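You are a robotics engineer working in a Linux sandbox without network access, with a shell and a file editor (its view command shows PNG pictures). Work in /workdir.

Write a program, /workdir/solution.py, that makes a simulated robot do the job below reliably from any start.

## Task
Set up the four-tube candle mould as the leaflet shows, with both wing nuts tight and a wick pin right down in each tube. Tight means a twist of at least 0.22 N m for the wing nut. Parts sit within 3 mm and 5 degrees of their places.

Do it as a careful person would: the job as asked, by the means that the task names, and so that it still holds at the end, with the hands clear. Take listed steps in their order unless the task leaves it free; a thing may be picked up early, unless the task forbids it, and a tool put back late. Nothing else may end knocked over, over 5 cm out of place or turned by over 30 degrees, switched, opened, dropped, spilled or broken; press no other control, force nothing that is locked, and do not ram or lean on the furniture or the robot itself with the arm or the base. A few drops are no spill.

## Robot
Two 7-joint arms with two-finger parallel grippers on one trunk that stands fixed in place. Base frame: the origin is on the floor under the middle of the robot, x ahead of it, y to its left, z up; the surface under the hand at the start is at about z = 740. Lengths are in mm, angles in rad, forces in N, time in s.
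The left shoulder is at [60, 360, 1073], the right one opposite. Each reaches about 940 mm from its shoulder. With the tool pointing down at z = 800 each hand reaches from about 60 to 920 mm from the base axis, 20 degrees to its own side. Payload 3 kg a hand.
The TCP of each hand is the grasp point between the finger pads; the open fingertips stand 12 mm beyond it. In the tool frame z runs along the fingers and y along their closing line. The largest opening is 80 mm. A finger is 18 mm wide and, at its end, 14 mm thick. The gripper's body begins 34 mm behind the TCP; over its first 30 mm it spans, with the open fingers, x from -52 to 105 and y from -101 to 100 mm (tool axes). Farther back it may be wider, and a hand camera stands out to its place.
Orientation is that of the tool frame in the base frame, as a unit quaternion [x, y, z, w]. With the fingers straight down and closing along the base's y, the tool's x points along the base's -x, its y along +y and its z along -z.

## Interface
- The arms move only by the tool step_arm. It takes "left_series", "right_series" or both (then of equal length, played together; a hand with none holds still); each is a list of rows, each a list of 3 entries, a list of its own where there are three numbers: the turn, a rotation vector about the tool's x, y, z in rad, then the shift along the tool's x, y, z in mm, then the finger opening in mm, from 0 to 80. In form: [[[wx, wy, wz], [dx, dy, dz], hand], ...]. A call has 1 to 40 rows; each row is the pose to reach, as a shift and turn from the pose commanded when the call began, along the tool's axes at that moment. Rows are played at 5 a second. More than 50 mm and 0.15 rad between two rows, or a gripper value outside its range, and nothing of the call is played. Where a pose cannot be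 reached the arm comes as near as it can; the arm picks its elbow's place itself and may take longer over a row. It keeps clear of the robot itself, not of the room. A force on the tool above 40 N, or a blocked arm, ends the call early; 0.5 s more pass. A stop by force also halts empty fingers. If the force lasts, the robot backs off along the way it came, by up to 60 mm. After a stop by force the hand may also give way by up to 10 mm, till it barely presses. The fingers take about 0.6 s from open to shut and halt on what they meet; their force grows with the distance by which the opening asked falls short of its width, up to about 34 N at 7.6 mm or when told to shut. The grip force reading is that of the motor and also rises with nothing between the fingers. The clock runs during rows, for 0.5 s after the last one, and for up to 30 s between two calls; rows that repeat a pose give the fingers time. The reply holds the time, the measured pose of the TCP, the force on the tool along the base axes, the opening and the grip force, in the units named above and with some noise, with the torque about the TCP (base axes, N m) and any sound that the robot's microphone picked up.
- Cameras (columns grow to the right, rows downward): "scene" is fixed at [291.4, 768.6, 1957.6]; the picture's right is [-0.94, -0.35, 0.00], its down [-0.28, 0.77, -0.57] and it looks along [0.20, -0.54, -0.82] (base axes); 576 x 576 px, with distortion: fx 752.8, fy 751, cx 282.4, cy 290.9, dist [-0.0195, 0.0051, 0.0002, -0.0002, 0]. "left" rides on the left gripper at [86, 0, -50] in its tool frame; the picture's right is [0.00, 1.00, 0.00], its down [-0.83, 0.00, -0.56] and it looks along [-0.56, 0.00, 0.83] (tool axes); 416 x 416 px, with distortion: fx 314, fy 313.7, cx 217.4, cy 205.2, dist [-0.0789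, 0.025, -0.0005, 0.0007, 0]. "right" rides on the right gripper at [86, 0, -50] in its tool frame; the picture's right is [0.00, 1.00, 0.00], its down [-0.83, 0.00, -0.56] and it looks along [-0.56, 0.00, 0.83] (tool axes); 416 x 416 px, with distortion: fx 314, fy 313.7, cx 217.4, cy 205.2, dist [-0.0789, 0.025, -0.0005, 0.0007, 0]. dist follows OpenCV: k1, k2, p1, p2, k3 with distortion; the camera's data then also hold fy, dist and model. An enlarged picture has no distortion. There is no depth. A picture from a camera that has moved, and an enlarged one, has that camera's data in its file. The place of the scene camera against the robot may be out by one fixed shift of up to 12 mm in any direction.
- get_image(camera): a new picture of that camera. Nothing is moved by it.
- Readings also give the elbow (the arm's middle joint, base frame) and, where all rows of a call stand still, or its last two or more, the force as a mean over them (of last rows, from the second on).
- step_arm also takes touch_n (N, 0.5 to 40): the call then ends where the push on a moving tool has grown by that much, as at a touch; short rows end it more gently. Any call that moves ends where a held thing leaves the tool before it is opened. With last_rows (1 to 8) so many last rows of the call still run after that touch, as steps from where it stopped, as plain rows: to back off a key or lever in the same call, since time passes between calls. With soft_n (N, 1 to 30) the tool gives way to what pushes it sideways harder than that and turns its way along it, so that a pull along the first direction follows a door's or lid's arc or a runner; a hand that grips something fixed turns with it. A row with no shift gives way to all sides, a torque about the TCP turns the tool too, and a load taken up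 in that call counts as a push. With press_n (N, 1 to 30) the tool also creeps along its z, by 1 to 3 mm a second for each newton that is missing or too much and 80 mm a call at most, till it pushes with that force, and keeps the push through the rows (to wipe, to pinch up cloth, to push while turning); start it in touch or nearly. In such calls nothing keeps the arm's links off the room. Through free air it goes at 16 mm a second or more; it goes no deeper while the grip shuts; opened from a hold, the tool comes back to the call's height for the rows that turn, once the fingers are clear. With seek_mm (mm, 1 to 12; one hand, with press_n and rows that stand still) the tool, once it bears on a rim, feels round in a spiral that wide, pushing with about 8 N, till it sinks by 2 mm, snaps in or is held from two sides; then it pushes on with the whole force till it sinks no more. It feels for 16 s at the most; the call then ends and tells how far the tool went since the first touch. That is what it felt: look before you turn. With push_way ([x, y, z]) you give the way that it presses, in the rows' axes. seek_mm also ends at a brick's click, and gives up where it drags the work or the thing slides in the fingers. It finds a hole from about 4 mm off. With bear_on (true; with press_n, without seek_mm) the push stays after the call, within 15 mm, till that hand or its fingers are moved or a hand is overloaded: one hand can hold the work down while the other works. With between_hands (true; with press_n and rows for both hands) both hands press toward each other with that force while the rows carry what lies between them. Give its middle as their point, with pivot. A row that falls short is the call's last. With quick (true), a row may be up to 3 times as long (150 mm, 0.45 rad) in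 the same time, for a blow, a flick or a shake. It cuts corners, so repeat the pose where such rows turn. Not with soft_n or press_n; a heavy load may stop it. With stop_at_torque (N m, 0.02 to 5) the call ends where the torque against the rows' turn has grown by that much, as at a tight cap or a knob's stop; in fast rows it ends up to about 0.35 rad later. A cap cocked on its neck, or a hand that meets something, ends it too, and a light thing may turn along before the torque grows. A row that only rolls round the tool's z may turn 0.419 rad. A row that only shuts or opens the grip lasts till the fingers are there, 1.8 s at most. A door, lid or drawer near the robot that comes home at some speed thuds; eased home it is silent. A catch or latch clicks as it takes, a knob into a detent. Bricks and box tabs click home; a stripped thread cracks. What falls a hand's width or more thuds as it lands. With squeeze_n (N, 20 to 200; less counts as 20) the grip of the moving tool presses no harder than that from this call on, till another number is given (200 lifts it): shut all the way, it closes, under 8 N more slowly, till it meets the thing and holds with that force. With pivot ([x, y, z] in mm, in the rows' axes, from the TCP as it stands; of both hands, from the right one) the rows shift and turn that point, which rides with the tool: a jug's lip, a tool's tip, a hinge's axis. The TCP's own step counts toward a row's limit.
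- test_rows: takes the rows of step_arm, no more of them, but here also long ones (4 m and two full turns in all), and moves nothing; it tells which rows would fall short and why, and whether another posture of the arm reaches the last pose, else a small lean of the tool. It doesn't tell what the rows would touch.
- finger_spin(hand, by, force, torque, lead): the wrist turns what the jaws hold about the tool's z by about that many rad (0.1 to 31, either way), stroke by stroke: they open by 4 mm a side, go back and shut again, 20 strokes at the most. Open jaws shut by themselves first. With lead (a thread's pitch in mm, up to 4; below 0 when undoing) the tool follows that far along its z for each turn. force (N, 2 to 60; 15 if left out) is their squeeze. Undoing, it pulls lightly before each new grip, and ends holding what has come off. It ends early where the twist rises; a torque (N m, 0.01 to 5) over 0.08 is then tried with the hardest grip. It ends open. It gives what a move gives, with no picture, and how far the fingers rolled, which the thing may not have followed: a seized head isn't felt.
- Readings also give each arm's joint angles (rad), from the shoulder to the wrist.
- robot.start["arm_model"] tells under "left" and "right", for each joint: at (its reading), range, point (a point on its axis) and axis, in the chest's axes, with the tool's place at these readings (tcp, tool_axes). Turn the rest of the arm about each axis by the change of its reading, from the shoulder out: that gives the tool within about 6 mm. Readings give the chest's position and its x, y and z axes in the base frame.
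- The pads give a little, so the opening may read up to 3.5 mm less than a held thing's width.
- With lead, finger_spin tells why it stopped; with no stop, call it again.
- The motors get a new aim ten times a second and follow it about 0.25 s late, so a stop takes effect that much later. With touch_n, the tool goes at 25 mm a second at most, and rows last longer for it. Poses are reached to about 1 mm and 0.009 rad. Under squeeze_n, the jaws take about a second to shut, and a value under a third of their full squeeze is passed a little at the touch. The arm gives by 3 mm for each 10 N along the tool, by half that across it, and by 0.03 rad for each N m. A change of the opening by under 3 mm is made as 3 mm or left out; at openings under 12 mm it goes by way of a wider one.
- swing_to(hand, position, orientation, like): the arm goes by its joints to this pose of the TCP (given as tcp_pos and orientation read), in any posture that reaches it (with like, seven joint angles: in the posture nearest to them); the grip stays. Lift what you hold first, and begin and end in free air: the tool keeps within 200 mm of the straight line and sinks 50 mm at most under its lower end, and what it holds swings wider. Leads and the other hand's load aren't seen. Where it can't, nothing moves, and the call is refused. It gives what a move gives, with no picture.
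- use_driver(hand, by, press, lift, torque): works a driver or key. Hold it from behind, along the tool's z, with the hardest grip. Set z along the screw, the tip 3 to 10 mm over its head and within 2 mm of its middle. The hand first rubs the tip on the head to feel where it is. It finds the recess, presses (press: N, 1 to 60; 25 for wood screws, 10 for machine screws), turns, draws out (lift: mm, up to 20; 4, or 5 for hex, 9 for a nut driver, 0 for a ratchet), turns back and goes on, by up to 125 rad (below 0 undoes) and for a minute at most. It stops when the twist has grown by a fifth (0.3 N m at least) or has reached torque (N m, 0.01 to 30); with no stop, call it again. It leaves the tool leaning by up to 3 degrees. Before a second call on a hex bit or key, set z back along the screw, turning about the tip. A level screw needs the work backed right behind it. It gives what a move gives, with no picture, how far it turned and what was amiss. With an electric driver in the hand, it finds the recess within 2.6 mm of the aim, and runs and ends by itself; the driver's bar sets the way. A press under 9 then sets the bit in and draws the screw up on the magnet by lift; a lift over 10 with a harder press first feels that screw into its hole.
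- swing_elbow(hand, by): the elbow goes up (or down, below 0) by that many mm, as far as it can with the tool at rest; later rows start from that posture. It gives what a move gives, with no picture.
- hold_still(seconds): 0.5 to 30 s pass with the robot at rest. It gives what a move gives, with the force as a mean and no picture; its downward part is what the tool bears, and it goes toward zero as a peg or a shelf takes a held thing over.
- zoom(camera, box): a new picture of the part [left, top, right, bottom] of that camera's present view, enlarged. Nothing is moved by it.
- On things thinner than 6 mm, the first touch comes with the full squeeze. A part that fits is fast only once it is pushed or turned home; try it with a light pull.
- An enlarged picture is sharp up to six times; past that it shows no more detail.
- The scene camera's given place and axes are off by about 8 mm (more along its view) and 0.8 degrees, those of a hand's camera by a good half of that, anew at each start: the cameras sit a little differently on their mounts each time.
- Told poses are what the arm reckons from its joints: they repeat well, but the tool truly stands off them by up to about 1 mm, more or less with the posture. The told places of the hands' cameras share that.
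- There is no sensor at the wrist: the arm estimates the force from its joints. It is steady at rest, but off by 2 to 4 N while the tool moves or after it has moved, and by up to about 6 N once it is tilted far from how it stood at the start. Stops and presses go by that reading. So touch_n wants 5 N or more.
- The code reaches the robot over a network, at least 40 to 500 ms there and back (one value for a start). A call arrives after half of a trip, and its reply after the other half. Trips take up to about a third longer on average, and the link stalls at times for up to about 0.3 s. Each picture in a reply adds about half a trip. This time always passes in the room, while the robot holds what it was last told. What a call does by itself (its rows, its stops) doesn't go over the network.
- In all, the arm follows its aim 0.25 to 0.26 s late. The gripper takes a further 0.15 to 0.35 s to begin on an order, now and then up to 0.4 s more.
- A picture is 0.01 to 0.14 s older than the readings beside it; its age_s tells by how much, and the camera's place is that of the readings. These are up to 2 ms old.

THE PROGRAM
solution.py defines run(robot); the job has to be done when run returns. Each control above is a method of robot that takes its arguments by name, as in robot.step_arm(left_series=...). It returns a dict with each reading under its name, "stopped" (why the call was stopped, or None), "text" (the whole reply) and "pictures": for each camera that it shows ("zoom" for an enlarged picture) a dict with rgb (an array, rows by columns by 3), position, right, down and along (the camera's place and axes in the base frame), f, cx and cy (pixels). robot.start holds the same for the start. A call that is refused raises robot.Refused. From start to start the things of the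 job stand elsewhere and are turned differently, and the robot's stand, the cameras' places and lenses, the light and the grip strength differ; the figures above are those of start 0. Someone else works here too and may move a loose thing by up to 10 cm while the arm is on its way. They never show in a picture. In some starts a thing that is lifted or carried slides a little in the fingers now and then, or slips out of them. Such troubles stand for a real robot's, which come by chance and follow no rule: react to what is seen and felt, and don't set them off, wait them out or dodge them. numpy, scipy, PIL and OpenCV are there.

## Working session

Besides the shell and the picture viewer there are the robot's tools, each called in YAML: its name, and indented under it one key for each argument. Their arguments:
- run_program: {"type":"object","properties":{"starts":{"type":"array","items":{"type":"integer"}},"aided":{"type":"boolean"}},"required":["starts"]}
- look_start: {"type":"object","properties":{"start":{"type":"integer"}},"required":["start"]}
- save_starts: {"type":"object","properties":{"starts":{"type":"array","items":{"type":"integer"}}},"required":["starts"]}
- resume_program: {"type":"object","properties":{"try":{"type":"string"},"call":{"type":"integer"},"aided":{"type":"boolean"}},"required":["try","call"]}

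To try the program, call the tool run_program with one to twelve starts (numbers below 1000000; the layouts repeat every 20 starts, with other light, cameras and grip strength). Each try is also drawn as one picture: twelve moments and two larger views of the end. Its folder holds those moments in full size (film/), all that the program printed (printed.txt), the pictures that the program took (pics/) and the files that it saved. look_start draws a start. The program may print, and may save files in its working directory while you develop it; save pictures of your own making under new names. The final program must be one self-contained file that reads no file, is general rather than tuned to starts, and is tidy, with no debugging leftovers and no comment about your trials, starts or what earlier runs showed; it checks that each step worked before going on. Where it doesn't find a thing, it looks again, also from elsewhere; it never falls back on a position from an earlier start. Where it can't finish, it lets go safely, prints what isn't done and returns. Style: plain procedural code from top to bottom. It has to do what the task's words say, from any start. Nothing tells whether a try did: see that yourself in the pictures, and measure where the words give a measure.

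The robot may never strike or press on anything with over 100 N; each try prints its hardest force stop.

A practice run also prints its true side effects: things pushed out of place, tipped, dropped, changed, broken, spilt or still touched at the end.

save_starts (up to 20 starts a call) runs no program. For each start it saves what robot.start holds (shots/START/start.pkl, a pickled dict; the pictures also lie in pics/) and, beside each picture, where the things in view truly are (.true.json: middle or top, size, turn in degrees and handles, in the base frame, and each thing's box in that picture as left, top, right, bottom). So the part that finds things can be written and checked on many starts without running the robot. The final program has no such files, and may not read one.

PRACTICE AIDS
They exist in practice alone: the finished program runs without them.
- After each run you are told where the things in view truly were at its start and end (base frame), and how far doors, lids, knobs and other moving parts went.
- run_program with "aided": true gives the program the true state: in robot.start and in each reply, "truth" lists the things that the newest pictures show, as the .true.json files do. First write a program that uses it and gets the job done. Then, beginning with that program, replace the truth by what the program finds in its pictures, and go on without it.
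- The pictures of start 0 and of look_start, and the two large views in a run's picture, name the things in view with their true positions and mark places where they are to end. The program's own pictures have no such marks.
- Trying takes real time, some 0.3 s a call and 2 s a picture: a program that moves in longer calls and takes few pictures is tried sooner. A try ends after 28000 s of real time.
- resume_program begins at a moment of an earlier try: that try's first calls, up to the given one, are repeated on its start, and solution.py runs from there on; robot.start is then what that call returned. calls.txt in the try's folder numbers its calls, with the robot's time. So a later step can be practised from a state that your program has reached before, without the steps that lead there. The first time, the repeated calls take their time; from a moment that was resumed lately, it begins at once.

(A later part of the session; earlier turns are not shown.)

```bash
cd /workdir && cat src/75_nuts.py src/80_steps.py src/85_push.py src/90_run.py
```

```text
# ---------------------------------------------------------------- the wing nuts

THREAD = 1.25
# The twist to be felt, in N m: the 0.22 that is asked for, and a margin for the error of the reading.
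TIGHT = 0.36
FIRST_TURN = 165
# The tool's pose in a nut's frame with the fingers shut on the hub, one on each side of the wings.
FLAT_GRIP = pose([0, 0, 15.5], tool_down(0))


def best_sweep(hands, nut, seat, grip, span):
    """The first hand that can turn a nut clockwise by a span of degrees, and the nut's seat at the start; or None."""
    around, seats = surroundings(nut), spun(seat, 15)
    for hand in hands:
        tools = [mould() @ place @ grip for place in seats]
        costs = np.array([pose_cost(hand, tool, False, 52, around, np.inf) for tool in tools])
        totals = np.full(len(seats), np.inf)
        for k in range(len(seats)):
            window = k - np.arange(span // 15 + 1)
            if tool_yaw(hand, tools[k]) > tool_yaw(hand, tools[window[-1]]):
                totals[k] = costs[window].max() + costs[window].mean()
        if np.isfinite(totals.min()):
            return hand, seats[totals.argmin()]
    return None, None


def start_nut(robot, hand, seat):
    """Set the held nut on its stud and turn it till a light pull shows that the thread has caught."""
    nut = ARM[hand]["held"]
    _, seat = best_sweep([hand], nut, seat, np.linalg.inv(ARM[hand]["hold"]), FIRST_TURN)
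    if seat is None:
        raise Trouble("there is no room to start the wing nut")
    line_up(robot, hand, seat)
    creep(robot, hand, over(hand, mould() @ seat, SEATS["nut"][1] + 3), over(hand, mould() @ seat, 0), stride=1.0)
    turns = [nudge([0, 0, 0, 0, 0, -angle], pose(nut["place"][:3, 3])) for angle in np.linspace(0, FIRST_TURN, 22)]
    press(robot, hand, [each @ ARM[hand]["pose"] for each in turns], 5)
    low = ARM[hand]["pose"]
    creep(robot, hand, shifted(low, 7 * UP), stride=1.0)
    if not is_at(hand, low, 3.5):
        go(robot, hand, shifted(ARM[hand]["pose"], 25 * UP), stride=10.0)
        raise Trouble("the wing nut did not catch its thread")
    nut["seat"] = np.linalg.inv(mould()) @ pose(nut["place"][:3, 3], rot_z(heading(nut["place"][:3, 0])))
    nut["hand"] = hand
    let_go(robot, hand)


def sight_nut(robot, hand, nut):
    """Correct a nut's height on its stud and the way its wings point."""
    views, guess = [close_up(robot, hand, skin_of(nut))], nut["place"]
    for spin in (12, 45, 90, 135):
        nut["place"] = guess @ pose([0, 0, 0], rot_z(spin))
        fit(nut, views, (0.6, 0.6, 0.8, 0, 0, 18))
        fit(nut, views, (0.3, 0.3, 0.4, 0, 0, 4))
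        if support(nut, views) > 0.55:
            nut["place"] = pose([*guess[:2, 3], (guess[2, 3] + nut["place"][2, 3]) / 2], nut["place"][:3, :3])
            nut["seat"] = np.linalg.inv(mould()) @ nut["place"]
            return
    nut["place"] = guess
    raise Trouble("the wing nut does not show on its stud")


def roll_to(robot, hand, yaw, step, **options):
    """Roll an upright tool round its own axis to a yaw, and return the twist that it feels there at rest."""
    angle = tool_yaw(hand, ARM[hand]["pose"]) - yaw
    count = int(abs(angle) / step) + 1
    rolls = [pose([0, 0, 0], rot_z(angle * min(k / count, 1))) for k in range(1, count + 3)]
    play(robot, {hand: [ARM[hand]["pose"] @ roll for roll in rolls]}, **options)
    return ARM[hand]["moment"][2]


def stroke(robot, hand, nut, last, idle):
    """Grip a nut and turn it as far as the last yaw, or till it is tight; let go, and return its twist."""
    yaw = first = tool_yaw(hand, ARM[hand]["pose"])
    height, twist = height_over(nut, seat_of("nut", 0)), idle
    fingers(robot, hand, 0)
    for _ in range(40):
        if 11 < ARM[hand]["opening"] < 19 and yaw > last + 3 and twist - idle < TIGHT + 0.1:
            if twist - idle > 0.1:
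                twist = roll_to(robot, hand, yaw - 5, 6)
            else:
                roll_to(robot, hand, last, 22 if height > 2 else 7, stop_at_torque=0.6)
                twist = roll_to(robot, hand, tool_yaw(hand, ARM[hand]["pose"]) - 3, 6)
            yaw = tool_yaw(hand, ARM[hand]["pose"])
    held = ARM[hand]["pose"]
    fingers(robot, hand, 54)
    pulled = (held - ARM[hand]["pose"])[:2, 3]
    nut["place"] = pose(nut["place"][:3, 3] + [*(0.6 * pulled), -min(THREAD * (first - yaw) / 360, max(height, 0))],
                        rot_z(yaw - first) @ nut["place"][:3, :3])
    return twist


def tighten(robot, nut):
    """Run a nut down its stud, half a turn at a time, till the twist that it takes shows it to be tight."""
    span = 210
    carry_parts(things("frame")[0])
    hand, first = best_sweep([nut["hand"], OTHER[nut["hand"]]], nut, nut["seat"], FLAT_GRIP, span)
    if hand is None:
        raise Trouble("there is no room to tighten the wing nut")
    last, idle = tool_yaw(hand, mould() @ first @ FLAT_GRIP) - span, None

    def astride():
        yaw = last + span - (last + span - heading(nut["place"][:3, 0])) % 180
        return pose(apply(nut["place"], FLAT_GRIP[:3, 3]), tool_down(yaw))

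    travel(robot, hand, shifted(astride(), 40 * UP), 54)
    sight_nut(robot, hand, nut)
    go(robot, hand, shifted(astride(), 40 * UP), shifted(astride(), 20 * UP))
    for _ in range(26):
        roll_to(robot, hand, tool_yaw(hand, astride()), 22)
        go(robot, hand, astride(), stride=8.0)
        twist = stroke(robot, hand, nut, last, ARM[hand]["moment"][2] if idle is None else idle)
        idle = ARM[hand]["moment"][2]
        sight_nut(robot, hand, nut)
        if twist - idle > TIGHT:
            nut["tight"] = height_over(nut, seat_of("nut", 0)) < 2
            break
    go(robot, hand, shifted(ARM[hand]["pose"], 45 * UP), stride=10.0)
    if not nut.get("tight"):
        raise Trouble("the wing nut did not come tight on its spacer")


# ---------------------------------------------------------------- what to move next

def seat_of(kind, x):
    return pose([x, 0, SEATS[kind][0]], rot_z(90 if kind == "pin" else 0))


def seated(kind, x):
    """The parts of a kind that sit in the mould at this place along it: one or none."""
    return [part for part in things(kind) if "seat" in part and abs(part["seat"][0, 3] - x) < 5]


def at_mould(part):
    return (np.abs(apply(np.linalg.inv(mould()), middle_of(part))[:2]) < SHAPES["frame"]["box"][1, :2]).all()


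def tipped(part, degrees):
    """The attitude of a fallen part when its axis is turned to so many degrees from upright."""
    return turn([1, 0, 0], degrees) @ rot_z(-roll_of(part))


def standing_goals(part):
    """Places at which a fallen part stands up when let go, though held a little tipped; for a pin, the free tubes."""
    if part["kind"] == "pin":
        return [(rise / 5, shifted(place, rise * UP)) for x in SLOTS if not seated("pin", x)
                for rise in (3, 12) for place in spun(mould() @ seat_of("pin", x), 15)]
    tips = (0,) if part["kind"] == "tube" else (0, 10, -10, 18, -18, 24, -24, 29, -29)
    return resting_goals(part, [(abs(tip) / 4, tipped(part, tip)) for tip in tips])


def rights(part, tool):
    """Whether a grip comes at a fallen part from its top's side, and leaves room under the hand to stand it up."""
    if tool[:3, 2] @ part["place"][:3, 2] > -0.35:
        return False
    hand, edges = apply(np.linalg.inv(part["place"]) @ tool, hand_skin(60)), SHAPES[part["kind"]]["edges"]
    return any((hand @ tipped(part, tip)[2]).min() > (edges @ tipped(part, tip)[2]).min() + 2 for tip in (29, -29))


def roomy_goals(part):
    """Free places to shift a part to; for a fallen one, priced by how well it can be taken there to be stood up."""
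    if upright(part):
        return [] if part["kind"] == "pin" else resting_goals(part, [(0.0, part["place"][:3, :3])])
    around, goals, slope = surroundings(part), [], part["place"][2, 2]
    if part["kind"] == "trough":
        return resting_goals(part, [(abs(tip) / 5, turn([1, 0, 0], tip)) for tip in (0, 50, -50, 62, -62)])
    tips = (118, -118) if part["kind"] == "former" and slope < -0.7 else (90, -90)
    attitudes = [(0.0, tipped(part, tip)) for tip in tips] + [(2 + 15 * abs(slope), part["place"][:3, :3])]
    for price, place in resting_goals(part, attitudes):
        ease, moved = 18.0, dict(part, place=place)
        for _, tool, width in grips(moved):
            if rights(moved, tool):
                ease = min([ease] + [pose_cost(hand, tool, True, round(width) + 14, around, ease) for hand in HANDS])
        goals.append((price + ease, place))
    return goals


def next_move(kind, x):
    """The plan for the next move toward filling a seat: into it if that can be, else to a handier place; or None."""
    def seat_goals(_):
        return [(0.0, place) for place in spun(mould() @ seat_of(kind, x), 180 if kind in ("trough", "pin") else 15)]

    def serves(hand, grip):
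        starts_nut = kind == "nut" and goals_for is seat_goals
        return not starts_nut or best_sweep([hand], part, seat_of(kind, x), grip, FIRST_TURN + 15)[0]

    loose = [part for part in things(*HOLDS) if "seat" not in part]
    wanted = [part for part in loose if part["kind"] == kind]
    wanted = [part for part in wanted if at_mould(part)] or wanted
    standing, fallen = ([part for part in wanted if upright(part) == state] for state in (True, False))
    gaps = [(min(np.linalg.norm(skin_of(part) - middle_of(other), axis=1).min() for other in wanted), part)
            for part in loose if wanted and part["kind"] not in (kind, "trough") and not part.get("moves")]
    beside = [part for gap, part in sorted(gaps, key=lambda entry: entry[0]) if gap < 110]
    choices = [(standing * (kind != "pin"), seat_goals, 12), (fallen, standing_goals, 22), (fallen, roomy_goals, 35),
               (standing, seat_goals, 12), (standing, roomy_goals, 18), (standing, seat_goals, 45),
               (fallen, standing_goals, 45), (wanted, roomy_goals, 60)] + [([part], roomy_goals, 60) for part in beside]
    for parts, goals_for, bound in choices:
        plan = None
        for part in parts:
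            if goals_for is not roomy_goals or part.get("moves", 0) < 4:
                holds = grips(part) + (pinches(part) if goals_for is roomy_goals else [])
                plan = choose(part, holds, goals_for(part), plan["cost"] if plan else bound, serves) or plan
        if plan:
            return dict(plan, seat=np.linalg.inv(mould()) @ plan["goal"] if goals_for is seat_goals else None)
    return None


# ---------------------------------------------------------------- pushing a part out of a tight spot

def ways_clear(part, around):
    """The directions and distances by which a part can slide over the floor to where there is room to grip it."""
    (low, high), place = SHAPES[part["kind"]]["box"], part["place"]
    core = apply(place, (SHAPES[part["kind"]]["skin"] - low) * (1 - 7 / (high - low)) + low + 3.5)
    heights, table = relief(around["points"], 2, 0), table_area(part)
    holds = pinches(part)[:30] if part["kind"] == "trough" and not upright(part) else grips(part)
    for angle in heading(place[:3, 0 if abs(place[2, 2]) > 0.9 else 2]) + np.arange(0, 360, 15):
        way, roomy = rot_z(angle)[:, 0], 0
        for length in range(10, 300, 10):
            points = core + length * way
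            if not (clear_of(heights, points) and in_room(points) and table.take(cells_of(points)).any()):
                break
            costs = (pose_cost(hand, shifted(tool, length * way), True, round(width) + 14, around, 12)
                     for _, tool, width in holds[::len(holds) // 60 * 2 + 1] for hand in HANDS)
            roomy = roomy + 1 if any(cost < 12 for cost in costs) else 0
            if roomy == 3:
                yield way, length
                break


def plan_push(part):
    """The hand, and the poses between which its shut fingers best push a part clear; None if they cannot."""
    around, all_round, best, bound = surroundings(part), surroundings(), None, 60.0
    points = skin_of(part)
    middle, floor = points.mean(0), floor_at(points.mean(0))
    levels = {floor + 1.5, max(points[:, 2].max() - 14, floor + 1.5), max(points[:, 2].max() - 8, floor + 1.5)}
    for way, length in ways_clear(part, around):
        rear = ((points - middle) @ way)[np.abs((points - middle) @ np.cross(UP, way)) < 14].min()
        for hand, yaw, pitch, gap, aside, level in product(HANDS, range(0, 360, 30), PITCHES + (42,), (14, 20, 33),
                                                           (0, 6, -6), levels):
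            tips = pose(middle + (rear - gap) * way + aside * np.cross(UP, way), tool_down(heading(way) + yaw, pitch))
            start = shifted(tips, (level + 9 * abs(tips[2, 0]) - middle[2]) * UP) @ pose([0, 0, -12])
            tools = [shifted(start, shift * way) for shift in np.linspace(0, length + gap - 12, 5)]
            cost = length / 20 + abs(wrap(yaw, 90)) / 6 + abs(aside) + (level - floor) / 6
            cost += 12 * max(-start[:3, 2] @ way, 0)
            for tool, near in zip(tools, [all_round] + [around] * 4):
                cost += pose_cost(hand, tool, True, 0, near, 3 * (bound - cost)) / 3
            if cost < bound:
                best, bound = (hand, tools[0], tools[-1]), cost
    return best


def push_clear(robot, part):
    """Push a part to where it can be gripped, and tell whether there was a way to try."""
    plan = plan_push(part)
    if plan:
        hand, start, end = plan
        run_in = RUN_IN * way_out(start, True)
        travel(robot, hand, shifted(start, run_in), 0)
        creep(robot, hand, start, stride=4.0, touch=8.0)
        if is_at(hand, start, 3):
            creep(robot, hand, end, stride=3.0)
        back = shifted(ARM[hand]["pose"], 3 * unit((start - end)[:3, 3]))
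        go(robot, hand, back, shifted(back, run_in), stride=10.0)
    return bool(plan)


def make_room(robot, kind):
    """Push one of the loose parts of a kind clear, if that can be, and have them all looked for anew."""
    parts = [part for part in things(kind) if "seat" not in part]
    pushed = any(push_clear(robot, part) for part in parts)
    for part in parts:
        forget(part)
    raise Trouble(("a %s had to be pushed clear" if pushed else "no %s can be brought to its seat") % kind)


# ---------------------------------------------------------------- the job

STEPS = ([(kind, SLOTS[k]) for kind in ("former", "tube") for k in (0, 3, 1, 2)] + [("trough", 0.0)]
         + [(kind, x) for kind in ("spacer", "nut") for x in STUDS] + [("pin", x) for x in SLOTS])


def is_done(kind, x):
    return any(kind != "nut" or part.get("tight") for part in seated(kind, x))


def deliver(robot, plan):
    """Bring the held part where the plan wants it, or back where it was if that has failed three times."""
    hand, part = plan["hand"], plan["thing"]
    plan["tries"] = plan.get("tries", 0) + 1
    if plan["tries"] > 3 and (part["kind"] != "pin" or plan["origin"][2, 2] < 0.8):
        set_down(robot, hand, plan["origin"], plan["tool"])
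    elif plan["seat"] is None and part["kind"] == "pin" and plan["goal"][2, 2] > 0.8:
        stand_in_tube(robot, hand, plan["goal"], plan["end"])
    elif plan["seat"] is None:
        set_down(robot, hand, plan["goal"], plan["end"])
    elif part["kind"] == "nut":
        start_nut(robot, hand, plan["seat"])
    else:
        put_in(robot, hand, plan["seat"])


def recover(robot, plan):
    """Find out what a failed move has left behind, and look for whatever is lost."""
    note(robot.hold_still(seconds=1.5))
    if plan:
        FAILED_POSES.extend((plan["hand"], plan[end]) for end in ("tool", "end"))
    if plan and has_slipped(plan["hand"]):
        hand, part = plan["hand"], plan["thing"]
        let_go(robot, hand)
        close = plan["seat"] is not None and np.linalg.norm((part["place"] - mould() @ plan["seat"])[:2, 3]) < 15
        if not (close and sits_right(robot, hand, part, plan["seat"])):
            forget(part)
    find_missing(robot)


def fill_seat(robot, kind, x):
    """Do one step of the leaflet, in as many moves and tries as it takes."""
    plan, failed, patience = None, False, 20
    while patience > 0:
        try:
            if failed:
                recover(robot, plan)
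            if not seated(kind, x):
                if not (plan and ARM[plan["hand"]]["held"]):
                    plan = None
                    for part in things(kind):
                        if not (upright(part) or part.get("studied") or look_closely(robot, part)):
                            raise Trouble("the %s is not where it was thought to lie" % kind)
                    plan = next_move(kind, x)
                    if not plan:
                        make_room(robot, kind)
                    take(robot, plan)
                deliver(robot, plan)
            if kind == "nut" and seated(kind, x):
                tighten(robot, seated(kind, x)[0])
            failed = False
        except (Trouble, robot.Refused) as trouble:
            print("Setback:", trouble)
            failed = True
        if is_done(kind, x):
            return
        patience -= 1 if plan else 5
    raise Trouble("too many setbacks with the %s" % kind)


def withdraw(robot, hand):
    """Lower anything still held till it rests, let go of it, and take the hand out of the way."""
    try:
        if ARM[hand]["held"]:
            drop = skin_of(ARM[hand]["held"])[:, 2].min() - TABLE
            move(robot, hand, shifted(ARM[hand]["pose"], -(drop + 3) * UP), stride=4.0, touch_n=6.0)
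            let_go(robot, hand)
        park(robot, hand)
    except (Trouble, robot.Refused) as trouble:
        print("The %s hand stays where it is: %s" % (hand, trouble))


def run(robot):
    wake(robot)
    try:
        survey(robot)
        find_missing(robot)
        if lacking("frame"):
            raise Trouble("the mould's frame was not found")
        for kind, x in STEPS:
            fill_seat(robot, kind, x)
    except (Trouble, robot.Refused) as trouble:
        print("Stopped:", trouble)
    for hand in HANDS:
        withdraw(robot, hand)
    left = ["%s at %+.0f mm" % step for step in STEPS if not is_done(*step)]
    print("Not done: " + ", ".join(left) if left else "The mould is set up.")
```

```bash
cd /workdir && cat dev/dbg.py dev/drop.py; ls runs | tail -12; ls runs/030_start64 | head -80
```

```text
# ======== development only
import pickle, glob, os, time as _time, traceback
np.set_printoptions(precision=2, suppress=True, linewidth=200)
LOG = open('log.txt', 'w'); DBG = {'n': 0, 'time': 0, 'quiet': False, 'pic': 0, 'views': []}
def log(*a):
    print('[%d %.0f]' % (DBG['n'], DBG['time']), *a, file=LOG, flush=True)
_print = print
def print(*a, **k):
    _print(*a, **k)
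    if 'file' not in k: log('PRINT', *a)
class Spy:
    def __init__(s, robot): s.r = robot; s.start = robot.start; s.Refused = robot.Refused
    def __getattr__(s, name):
        def call(**k):
            r = getattr(s.r, name)(**k); DBG['n'] += 1; DBG['time'] = r.get('time', DBG['time']); DBG['last'] = r
            opts = {a: b for a, b in k.items() if not a.endswith(('_series', '_way', 'position', 'like', 'orientation'))}
            if name not in ('get_image', 'zoom') and (r.get('stopped') or opts or 'sound' in r['text'] or 'heard' in r['text']):
                h = k.get('hand') or ('left' if 'left_series' in k else 'right')
                extra = [l for l in r['text'].split('\n') if not l.startswith(('left_', 'right_', 'time', 'chest', 'left joints', 'right joints'))]
                log(name, h[0], opts, 'pos', np.array(r.get(h + '_tcp_pos')), 'F', np.array(r.get(h + '_wrist_force')), 'M', np.array(r.get(h + '_moment')), 'open', r.get(h + '_opening'), '|', ' '.join(extra).replace('the force on the tool changed by as much as was asked', 'touch').split('; the commanded pose now')[0][:200])
            return r
        return call
_fit = fit
def fit(thing, views, slack, pivot=None):
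    before = thing['place']; _fit(thing, views, slack, pivot)
    if DBG['quiet']: return
    P = pose(skin_of(thing).mean(0)) if pivot is None else pivot
    d = np.linalg.inv(P) @ thing['place'] @ np.linalg.inv(before) @ P
    v = views[-1]; im = cv2.resize(v['rgb'], None, fx=1.5, fy=1.5, interpolation=cv2.INTER_CUBIC)
    for p in np.rint((outline_in(v, thing)[1] + .5) * 1.5 - .5).astype(int): im[max(p[1], 0):p[1] + 1, max(p[0], 0):p[0] + 1] = (255, 255, 0)
    DBG['pic'] += 1; os.makedirs('fits', exist_ok=True); cv2.imwrite('fits/%03d.jpg' % DBG['pic'], im[..., ::-1])
    pickle.dump(dict(views=views, thing=[k for k, t in enumerate(THINGS) if t is thing], THINGS=THINGS, before=before, slack=slack, pivot=pivot, me=thing), open('fits/%03d.pkl' % DBG['pic'], 'wb'))
    log('  fit#%d' % DBG['pic'], thing['kind'], 'held' if any(ARM[h]['held'] is thing for h in HANDS) else '', d[:3, 3], np.degrees(Rotation.from_matrix(d[:3, :3]).as_rotvec()), 'sup %.2f' % support(thing, views), 'at', thing['place'][:3, 3])
_search = search
def search(chart, kind, count):
    DBG['quiet'] = True; r = _search(chart, kind, count); DBG['quiet'] = False
    log('search', kind, count, [(np.round(middle_of(t)).astype(int).tolist(), int(np.degrees(np.arccos(np.clip(t['place'][2, 2], -1, 1))))) for t in r]); return r
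_take = take
def take(robot, plan):
    T = plan['tool']
    log('TAKE', plan['thing']['kind'], plan['hand'], 'cost %.1f lean %.0f yaw %.0f' % (plan['cost'], lean_of(T), tool_yaw(plan['hand'], T)), 'slanted' * plan['slanted'], 'open', plan['opening'], T[:3, 3], 'to seat' if plan['seat'] is not None else 'to rest %s tip %.0f' % (plan['goal'][:3, 3], np.degrees(np.arccos(plan['goal'][2, 2] * .99999))))
    _take(robot, plan); log('  width', ARM[plan['hand']]['opening'])
def checkpoint(tag):
    pickle.dump(dict(ARM=ARM, WORLD=WORLD, THINGS=THINGS, time=DBG['time'], n=DBG['n'], tag=tag), open('state_%04d.pkl' % DBG['n'], 'wb')); log('CHECKPOINT', tag)
def restore(robot):
    if robot.start.get('time', 0) < 0.5: return False
    for f in sorted(glob.glob('/workdir/runs/*/state_*.pkl'), reverse=True):
        S = pickle.load(open(f, 'rb'))
        if abs(S['time'] - robot.start['time']) < 2 and all(np.linalg.norm(S['ARM'][h]['pose'][:3, 3] - robot.start[h + '_tcp_pos']) < 1 for h in HANDS):
            ARM.update(S['ARM']); WORLD.update(S['WORLD']); THINGS[:] = S['THINGS']; DBG.update(n=S['n'], time=S['time']); note(robot.start); log('RESTORED', f); return True
    raise RuntimeError('no state for time %s' % robot.start['time'])

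_fill_seat = fill_seat
def fill_seat(robot, kind, x):
    if is_done(kind, x): return
    checkpoint('%s %d' % (kind, x)); _fill_seat(robot, kind, x)
_fingers = fingers
def fingers(robot, hand, opening):
    _fingers(robot, hand, opening)
    if opening == 0 and not 11 < ARM[hand]['opening'] < 19: log('  shut', ARM[hand]['opening'])
_let_go = let_go
def let_go(robot, hand):
    log('  let go', ARM[hand]['held']['kind'], ARM[hand]['held']['place'][:3, 3], 'F', ARM[hand]['force']); _let_go(robot, hand)
_roll_to, _stroke = roll_to, stroke
def roll_to(robot, hand, yaw, step, **o):
    m = _roll_to(robot, hand, yaw, step, **o)
    if ARM[hand]['opening'] < 30 and not o: log('     M %.2f' % m, 'yaw %.0f' % tool_yaw(hand, ARM[hand]['pose']), 'open', ARM[hand]['opening'], 'F', ARM[hand]['force'])
    return m
def stroke(robot, hand, nut, last, idle):
    y = tool_yaw(hand, ARM[hand]['pose']); m = _stroke(robot, hand, nut, last, idle)
    log('  STROKE %s from %.0f twist %.2f idle %.2f' % (hand, y, m - ARM[hand]['moment'][2], ARM[hand]['moment'][2]), 'nut', nut['place'][:3, 3], 'h %.1f' % height_over(nut, seat_of('nut', 0))); return m
_wake, _survey, _run = wake, survey, run
def run(robot):
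    global wake, survey
    robot = Spy(robot); t0 = _time.time()
    if restore(robot): wake = survey = lambda robot: None
    try: _run(robot)
    except Exception: print(traceback.format_exc())
    checkpoint('end'); log('REAL %.0f s, cpu %.0f s' % (_time.time() - t0, _time.process_time()))

_go = go
def go(robot, hand, *targets, stride=30.0):
    try:
        _go(robot, hand, *targets, stride=stride)
        q = posture(hand, ARM[hand]['pose'])
        if q is None or np.abs(q - ARM[hand]['angles']).max() > 0.7: log('   posture', hand, ARM[hand]['pose'][:3, 3], ARM[hand]['angles'], q)
    except Trouble:
        d = np.linalg.inv(targets[-1]) @ ARM[hand]['pose']
        log('GO FAILED', targets[-1][:3, 3], 'miss', d[:3, 3], np.degrees(Rotation.from_matrix(d[:3, :3]).as_rotvec()), ARM[hand]['angles'], DBG['last']['text'][-300:].replace('\n', ' ')); raise
_route = route
def route(hand, target):
    r = _route(hand, target)
    if r is None: log('NO ROUTE', hand, target[:3, 3]); pickle.dump(dict(ARM=ARM, WORLD=WORLD, THINGS=THINGS, hand=hand, target=target), open('noroute_%04d.pkl' % DBG['n'], 'wb'))
    return r

_make_room = make_room
def make_room(robot, kind):
    pickle.dump(dict(ARM=ARM, WORLD=WORLD, THINGS=THINGS, kind=kind, x=0), open('none_%04d.pkl' % DBG['n'], 'wb')); _make_room(robot, kind)
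_plan_push = plan_push
def plan_push(part):
    r = _plan_push(part); log('PUSH', part['kind'], middle_of(part), r and (r[0], r[1][:3, 3], r[2][:3, 3], lean_of(r[1]))); return r
_study = study
def study(part, views):
    before = part['place']; DBG['quiet'] = True; r = _study(part, views); DBG['quiet'] = False
    keep = part['place']; fit(part, views, (0.01,) * 6); part['place'] = keep
    log('STUDY', part['kind'], middle_of(part), 'tilt %.0f worth %.2f' % (np.degrees(np.arccos(part['place'][2, 2] * .99999)), r)); return r
_note = note; T0 = _time.time()
def note(reply):
    if _time.time() - T0 > 5000: raise RuntimeError('practice time is up')
    return _note(reply)

# ======== development only: let parts go in mid-carry, to practise the recovery
DROP = {'left': 5, 'rng': None, 'armed': False}
def drop_now(robot, hand):
    part = ARM[hand]['held']; log('INJECT DROP', part['kind'], middle_of(part))
    DROP['left'] -= 1; DROP['armed'] = False
    fingers(robot, hand, min(int(ARM[hand]['width']) + 8, 80)); fingers(robot, hand, 0); raise Trouble('injected')
_take2 = take
def take(robot, plan):
    if DROP['rng'] is None: DROP['rng'] = np.random.default_rng(int(abs(robot.start['left_tcp_pos'][0]) * 10 + robot.start['pictures']['left']['cx'] * 100))
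    DROP['armed'] = False
    _take2(robot, plan)
    p = {'former': .15, 'tube': .3, 'trough': .5, 'spacer': .35, 'nut': .35, 'pin': .5}[plan['thing']['kind']]
    if DROP['left'] > 0 and plan['seat'] is not None and DROP['rng'].random() < p:
        DROP['armed'] = True
        if DROP['rng'].random() < 0.1: drop_now(robot, plan['hand'])
_swing2 = swing
def swing(robot, hand, angles):
    if DROP['armed'] and ARM[hand]['held']:
        share = DROP['rng'].random() * 0.9
        if share > 0.05: _swing2(robot, hand, ARM[hand]['angles'] + share * (angles - ARM[hand]['angles']))
        drop_now(robot, hand)
    _swing2(robot, hand, angles)
_fill2 = fill_seat; SKIP = []
def fill_seat(robot, kind, x):
    if x in SKIP and kind != 'trough': return
    try: _fill2(robot, kind, x)
    except Trouble as t:
        checkpoint('FAILED %s' % t)
        if kind == 'trough': raise
        for h in HANDS: withdraw(robot, h)
        SKIP.append(x); STOCK[kind] = (min(STOCK[kind][0], len(things(kind))), STOCK[kind][1])
029_start69
029_start74
029_start76
029_start78
029_start79
030_start60
030_start62
030_start63
030_start64
030_start66
030_start67
030_start76
calls.txt
film
film.png
fits
log.txt
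none_0217.pkl
pics
printed.txt
solution.py
state_0022.pkl
state_0041.pkl
state_0060.pkl
state_0081.pkl
state_0102.pkl
state_0123.pkl
state_0142.pkl
state_0161.pkl
state_0179.pkl
state_0301.pkl
state_0354.pkl
state_0442.pkl
state_0574.pkl
state_0749.pkl
state_0766.pkl
state_0786.pkl
state_0806.pkl
state_0830.pkl
```

```bash
cd /workdir && grep -nE "CHECKPOINT|INJECT|Setback|search|thud|PUSH|TAKE trough|blocked|stop" runs/030_start64/log.txt | cut -c1-220 | sed -n 1,90p; cat runs/030_start64/printed.txt | tail -30 | cut -c1-250
```

```text
1:[22 37] search leaflet 1 [([754, -38, 876], 0)]
2:[22 37] search frame 1 [([480, 19, 821], 0)]
3:[22 37] search left tray 1 [([443, 338, 746], 0)]
4:[22 37] search right tray 1 [([458, -274, 746], 0)]
5:[22 37] search tube 4 [([486, 352, 799], 0), ([547, 356, 799], 0), ([475, 292, 799], 0), ([545, 294, 799], 0)]
6:[22 37] search former 4 [([369, 294, 759], 0), ([495, 420, 759], 0), ([333, 373, 759], 0), ([394, 411, 759], 0)]
7:[22 37] search block 1 [([473, -354, 766], 0)]
8:[22 37] search trough 1 [([453, -207, 756], 0)]
9:[22 37] search pin 4 [([552, -354, 825], 1), ([498, -353, 826], 1), ([396, -354, 827], 0), ([448, -354, 826], 0)]
10:[22 37] search spacer 2 [([503, -283, 752], 0), ([555, -271, 752], 0)]
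11:[22 37] search nut 2 [([421, -274, 752], 96), ([353, -284, 755], 0)]
12:[22 37] CHECKPOINT former -78
26:[38 95] step_arm l {'touch_n': 7.0} pos [537.8 -31.1 778.5] F [-0.6 -0.9  1. ] M [0.09 0.09 0.06] open 27.8 | stopped in row 15 (left hand): touch
29:[41 98] CHECKPOINT former 78
42:[57 141] step_arm l {'touch_n': 7.0} pos [423.1  69.3 779. ] F [-1.3 -0.1  0.6] M [ 0.04 -0.08  0.  ] open 28.2 | stopped in row 15 (left hand): touch
45:[60 144] CHECKPOINT former -26
59:[77 183] step_arm l {'touch_n': 7.0} pos [502.9   1.8 785.3] F [-1.4 -0.3  1.5] M [0.07 0.09 0.09] open 28.2 | stopped in row 11 (left hand): touch
60:[78 186] step_arm l {'press_n': 10, 'seek_mm': 2.5} pos [501.2   3.  779. ] F [-1.3 -0.3  2.4] M [-0.02  0.02  0.06] open 28.0 | the left tool went since the first touch: [-1.7, 1.1, -6.5] stopped in row 3 (left hand)
63:[81 189] CHECKPOINT former 26
77:[99 233] step_arm l {'touch_n': 7.0} pos [461.1  35.5 778.8] F [-0.5 -0.3  0.5] M [-0.1  -0.2   0.03] open 28.4 | stopped in row 13 (left hand): touch
80:[102 236] CHECKPOINT tube -78
93:[120 274] step_arm l {'touch_n': 7.0} pos [539.8 -30.3 862.2] F [-0.6 -1.   1.1] M [0.02 0.04 0.07] open 34.0 | stopped in row 17 (left hand): touch
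96:[123 277] CHECKPOINT tube 78
109:[139 309] step_arm l {'touch_n': 7.0} pos [421.   68.8 861.9] F [-0.7 -0.4  1.5] M [0.11 0.14 0.08] open 33.8 | stopped in row 17 (left hand): touch
112:[142 312] CHECKPOINT tube -26
125:[158 340] step_arm l {'touch_n': 7.0} pos [500.3   2.9 862.6] F [-0.8 -1.1  1.8] M [0.19 0.06 0.06] open 33.6 | stopped in row 17 (left hand): touch
128:[161 344] CHECKPOINT tube 26
140:[176 372] step_arm l {'touch_n': 7.0} pos [459.   35.7 862.4] F [-0.7 -1.   1.5] M [ 0.15 -0.05  0.  ] open 33.8 | stopped in row 15 (left hand): touch
143:[179 375] CHECKPOINT trough 0
144:[179 375] TAKE trough right cost 3.7 lean 6 yaw -0  open 64 [ 452.96 -207.2   758.  ] to seat
154:[193 400] INJECT DROP trough [461.12 -99.5  930.9 ]
155:[194 401] step_arm r {} pos [461.2 -99.7 932.8] F [-0.3  0.   0.9] M [ 0.09 -0.02 -0.16] open 64.0 | heard: thud
157:[195 403] PRINT Setback: injected
164:[211 425] search trough 1 [([462, -100, 757], 0)]
169:[217 443] PUSH trough [461.55 -99.43 760.36] ('right', array([ 620.52, -163.67,  777.  ]), array([ 527.3, -124.8,  777. ]), np.float64(0.0))
174:[223 494] PRINT Setback: a trough had to be pushed clear
180:[238 515] search trough 1 [([418, -78, 752], 0)]
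185:[244 534] TAKE trough right cost 13.5 lean 6 yaw 158 slanted open 70 [417.25 -78.55 754.  ] to seat
188:[250 554] PRINT Setback: the trough is no longer where it was seen
190:[251 556] TAKE trough right cost 5.4 lean 6 yaw 157  open 70 [383.19 -65.28 754.84] to seat
197:[260 573] INJECT DROP trough [414.61 -83.14 918.63]
199:[262 576] PRINT Setback: injected
206:[278 599] search trough 1 [([409, -113, 762], 0)]
211:[284 618] TAKE trough right cost 1.9 lean 2 yaw 74  open 70 [416.97 -85.46 767.9 ] to seat
221:[298 649] step_arm r {'touch_n': 7.0} pos [457.5  38.6 878.9] F [ 1.1  1.  -0.2] M [-0.11  0.14 -0.07] open 56.0 | stopped in row 27 (right hand): touch
224:[301 652] CHECKPOINT spacer -125
231:[311 700] INJECT DROP spacer [ 573.86 -212.11  923.68]
232:[312 701] step_arm r {} pos [ 573.8 -212.1  931.9] F [1.1 0.  1.9] M [-0.02  0.1   0.03] open 25.2 | heard: thud
234:[313 702] PRINT Setback: injected
243:[331 726] search spacer 1 [([579, -211, 752], 0)]
258:[351 787] step_arm r {'touch_n': 7.0} pos [576.4 -61.7 891.6] F [ 2.2 -0.1  1.9] M [0.06 0.18 0.08] open 16.2 | stopped in row 22 (right hand): touch
261:[354 790] CHECKPOINT spacer 125
269:[366 828] INJECT DROP spacer [ 478.54 -197.21  934.5 ]
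270:[367 830] step_arm r {} pos [ 477.3 -198.1  943.1] F [0.9 0.7 0.1] M [ 0.01  0.02 -0.13] open 24.4 | heard: thud
272:[368 831] PRINT Setback: injected
280:[385 854] search spacer 1 [([486, -185, 752], 0)]
290:[399 886] INJECT DROP spacer [ 484.92 -185.58  916.7 ]
291:[400 888] step_arm r {} pos [ 484.9 -185.6  922.1] F [ 1.4 -0.2  1.3] M [-0.08  0.13 -0.17] open 23.6 | heard: thud
293:[401 889] PRINT Setback: injected
301:[418 913] search spacer 1 [([485, -186, 752], 0)]
317:[439 960] step_arm r {'touch_n': 7.0} pos [384.5  99.4 891.1] F [1.1 0.4 0.8] M [-0.06  0.04 -0.02] open 17.2 | stopped in row 22 (right hand): touch
320:[442 963] CHECKPOINT nut -125
338:[466 1013] step_arm r {'touch_n': 7.0} pos [575.1 -61.4 918.7] F [ 0.6 -0.5  0.2] M [ 0.01  0.07 -0.02] open 41.2 | stopped in row 19 (right hand): touch
340:[468 1020] step_arm r {'touch_n': 7.0} pos [576.1 -61.4 918. ] F [0.1 0.8 1. ] M [-0.14  0.11  0.05] open 41.2 | stopped in row 7 (right hand): touch
345:[480 1038] step_arm r {'stop_at_torque': 0.6} pos [575.6 -61.9 914.7] F [ 2.7 -1.9  0.7] M [ 0.1  -0.02 -0.11] open 15.2 | 
350:[488 1049] step_arm r {'stop_at_torque': 0.6} pos [575.1 -61.2 915.2] F [-0.1  4.4  1. ] M [-0.03  0.07 -0.16] open 15.2 | 
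351:[489 1050] step_arm r {'stop_at_torque': 0.6} pos [575.1 -61.2 915.2] F [-0.1  4.5  1. ] M [-0.02  0.1  -0.14] open 15.2 | 
356:[497 1062] step_arm r {'stop_at_torque': 0.6} pos [575.8 -61.8 914.2] F [1.  0.2 1.9] M [ 0.01  0.15 -0.07] open 15.2 | 
357:[498 1063] step_arm r {'stop_at_torque': 0.6} pos [575.8 -61.8 914.2] F [1.  0.  1.8] M [ 0.03  0.15 -0.07] open 15.2 | 
362:[506 1075] step_arm r {'stop_at_torque': 0.6} pos [575.2 -61.4 914.3] F [3.7 4.2 1.1] M [ 0.05  0.1  -0.05] open 15.2 | 
363:[507 1076] step_arm r {'stop_at_torque': 0.6} pos [575.1 -61.4 914.3] F [4.  4.6 1.2] M [ 0.04  0.12 -0.05] open 15.2 | 
368:[515 1088] step_arm r {'stop_at_torque': 0.6} pos [575.  -61.  913.3] F [-1.4  5.9  1.1] M [-0.16 -0.11  0.07] open 15.2 | 
369:[516 1089] step_arm r {'stop_at_torque': 0.6} pos [575.  -61.  913.3] F [-1.5  5.3  1.4] M [-0.11 -0.1   0.06] open 15.2 | 
374:[524 1100] step_arm r {'stop_at_torque': 0.6} pos [575.8 -62.3 912.9] F [5.  0.7 2. ] M [-0.06  0.19 -0.11] open 15.2 | 
375:[525 1101] step_arm r {'stop_at_torque': 0.6} pos [575.8 -62.4 912.9] F [5.  1.2 2. ] M [-0.08  0.2  -0.12] open 15.2 | 
380:[533 1112] step_arm r {'stop_at_torque': 0.6} pos [575.5 -61.6 912.4] F [5.6 1.8 1.1] M [-0.22  0.2  -0.07] open 15.2 | 
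381:[534 1114] step_arm r {'stop_at_torque': 0.6} pos [575.6 -61.6 912.4] F [5.2 1.9 1.2] M [-0.21  0.19 -0.1 ] open 15.2 | 
386:[542 1125] step_arm r {'stop_at_torque': 0.6} pos [575.6 -61.5 911.5] F [1.7 0.7 0.8] M [-0.04  0.15 -0.01] open 15.2 | 
387:[543 1126] step_arm r {'stop_at_torque': 0.6} pos [575.6 -61.5 911.5] F [1.2 0.4 1.4] M [-0.04  0.18 -0.03] open 15.2 | 
392:[551 1140] step_arm r {'stop_at_torque': 0.6} pos [575.9 -62.1 911. ] F [ 3.3 -1.9  1.2] M [0.11 0.11 0.  ] open 15.2 | 
393:[552 1142] step_arm r {'stop_at_torque': 0.6} pos [575.8 -62.2 911. ] F [ 3.9 -0.8  1. ] M [-0.07  0.1   0.02] open 15.2 | 
398:[560 1156] step_arm r {'stop_at_torque': 0.6} pos [574.9 -61.1 910.7] F [-0.1  4.7  0.1] M [-0.17  0.05  0.12] open 15.2 | 
399:[561 1157] step_arm r {'stop_at_torque': 0.6} pos [575.  -61.1 910.7] F [-0.7  3.7  0.8] M [-0.14  0.09  0.05] open 15.2 | 
404:[569 1172] step_arm r {'stop_at_torque': 0.6} pos [575.7 -62.1 910.2] F [0.2 0.4 1.5] M [-0.13  0.12  0.19] open 14.4 | 
405:[570 1173] step_arm r {'stop_at_torque': 0.6} pos [575.5 -62.  910.2] F [0.5 2.3 1.3] M [-0.21  0.15  0.16] open 14.4 | 
410:[574 1178] CHECKPOINT nut 125
422:[590 1226] step_arm r {'touch_n': 7.0} pos [361.5 -92.4 760.6] F [2.4 1.4 1.8] M [-0.11  0.12  0.06] open 33.2 | stopped in row 20 (right hand): touch
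433:[607 1254] step_arm r {'touch_n': 6.0} pos [350.2 -84.2 755. ] F [0.4 1.8 1.2] M [-0.12  0.23 -0.07] open 55.0 | stopped in row 4 (right hand): touch
439:[615 1271] step_arm r {'touch_n': 7.0} pos [360.9 -88.6 762.8] F [1.9 3.1 0.6] M [-0.24  0.12  0.11] open 39.8 | stopped in row 20 (right hand): touch
453:[633 1308] step_arm r {'touch_n': 7.0} pos [384.1  99.7 918.7] F [0.7 2.2 0.5] M [-0.19  0.14 -0.05] open 41.2 | stopped in row 15 (right hand): touch
Setback: injected
Setback: a trough had to be pushed clear
Setback: the trough is no longer where it was seen
Setback: injected
Setback: injected
Setback: injected
Setback: injected
The mould is set up.
```

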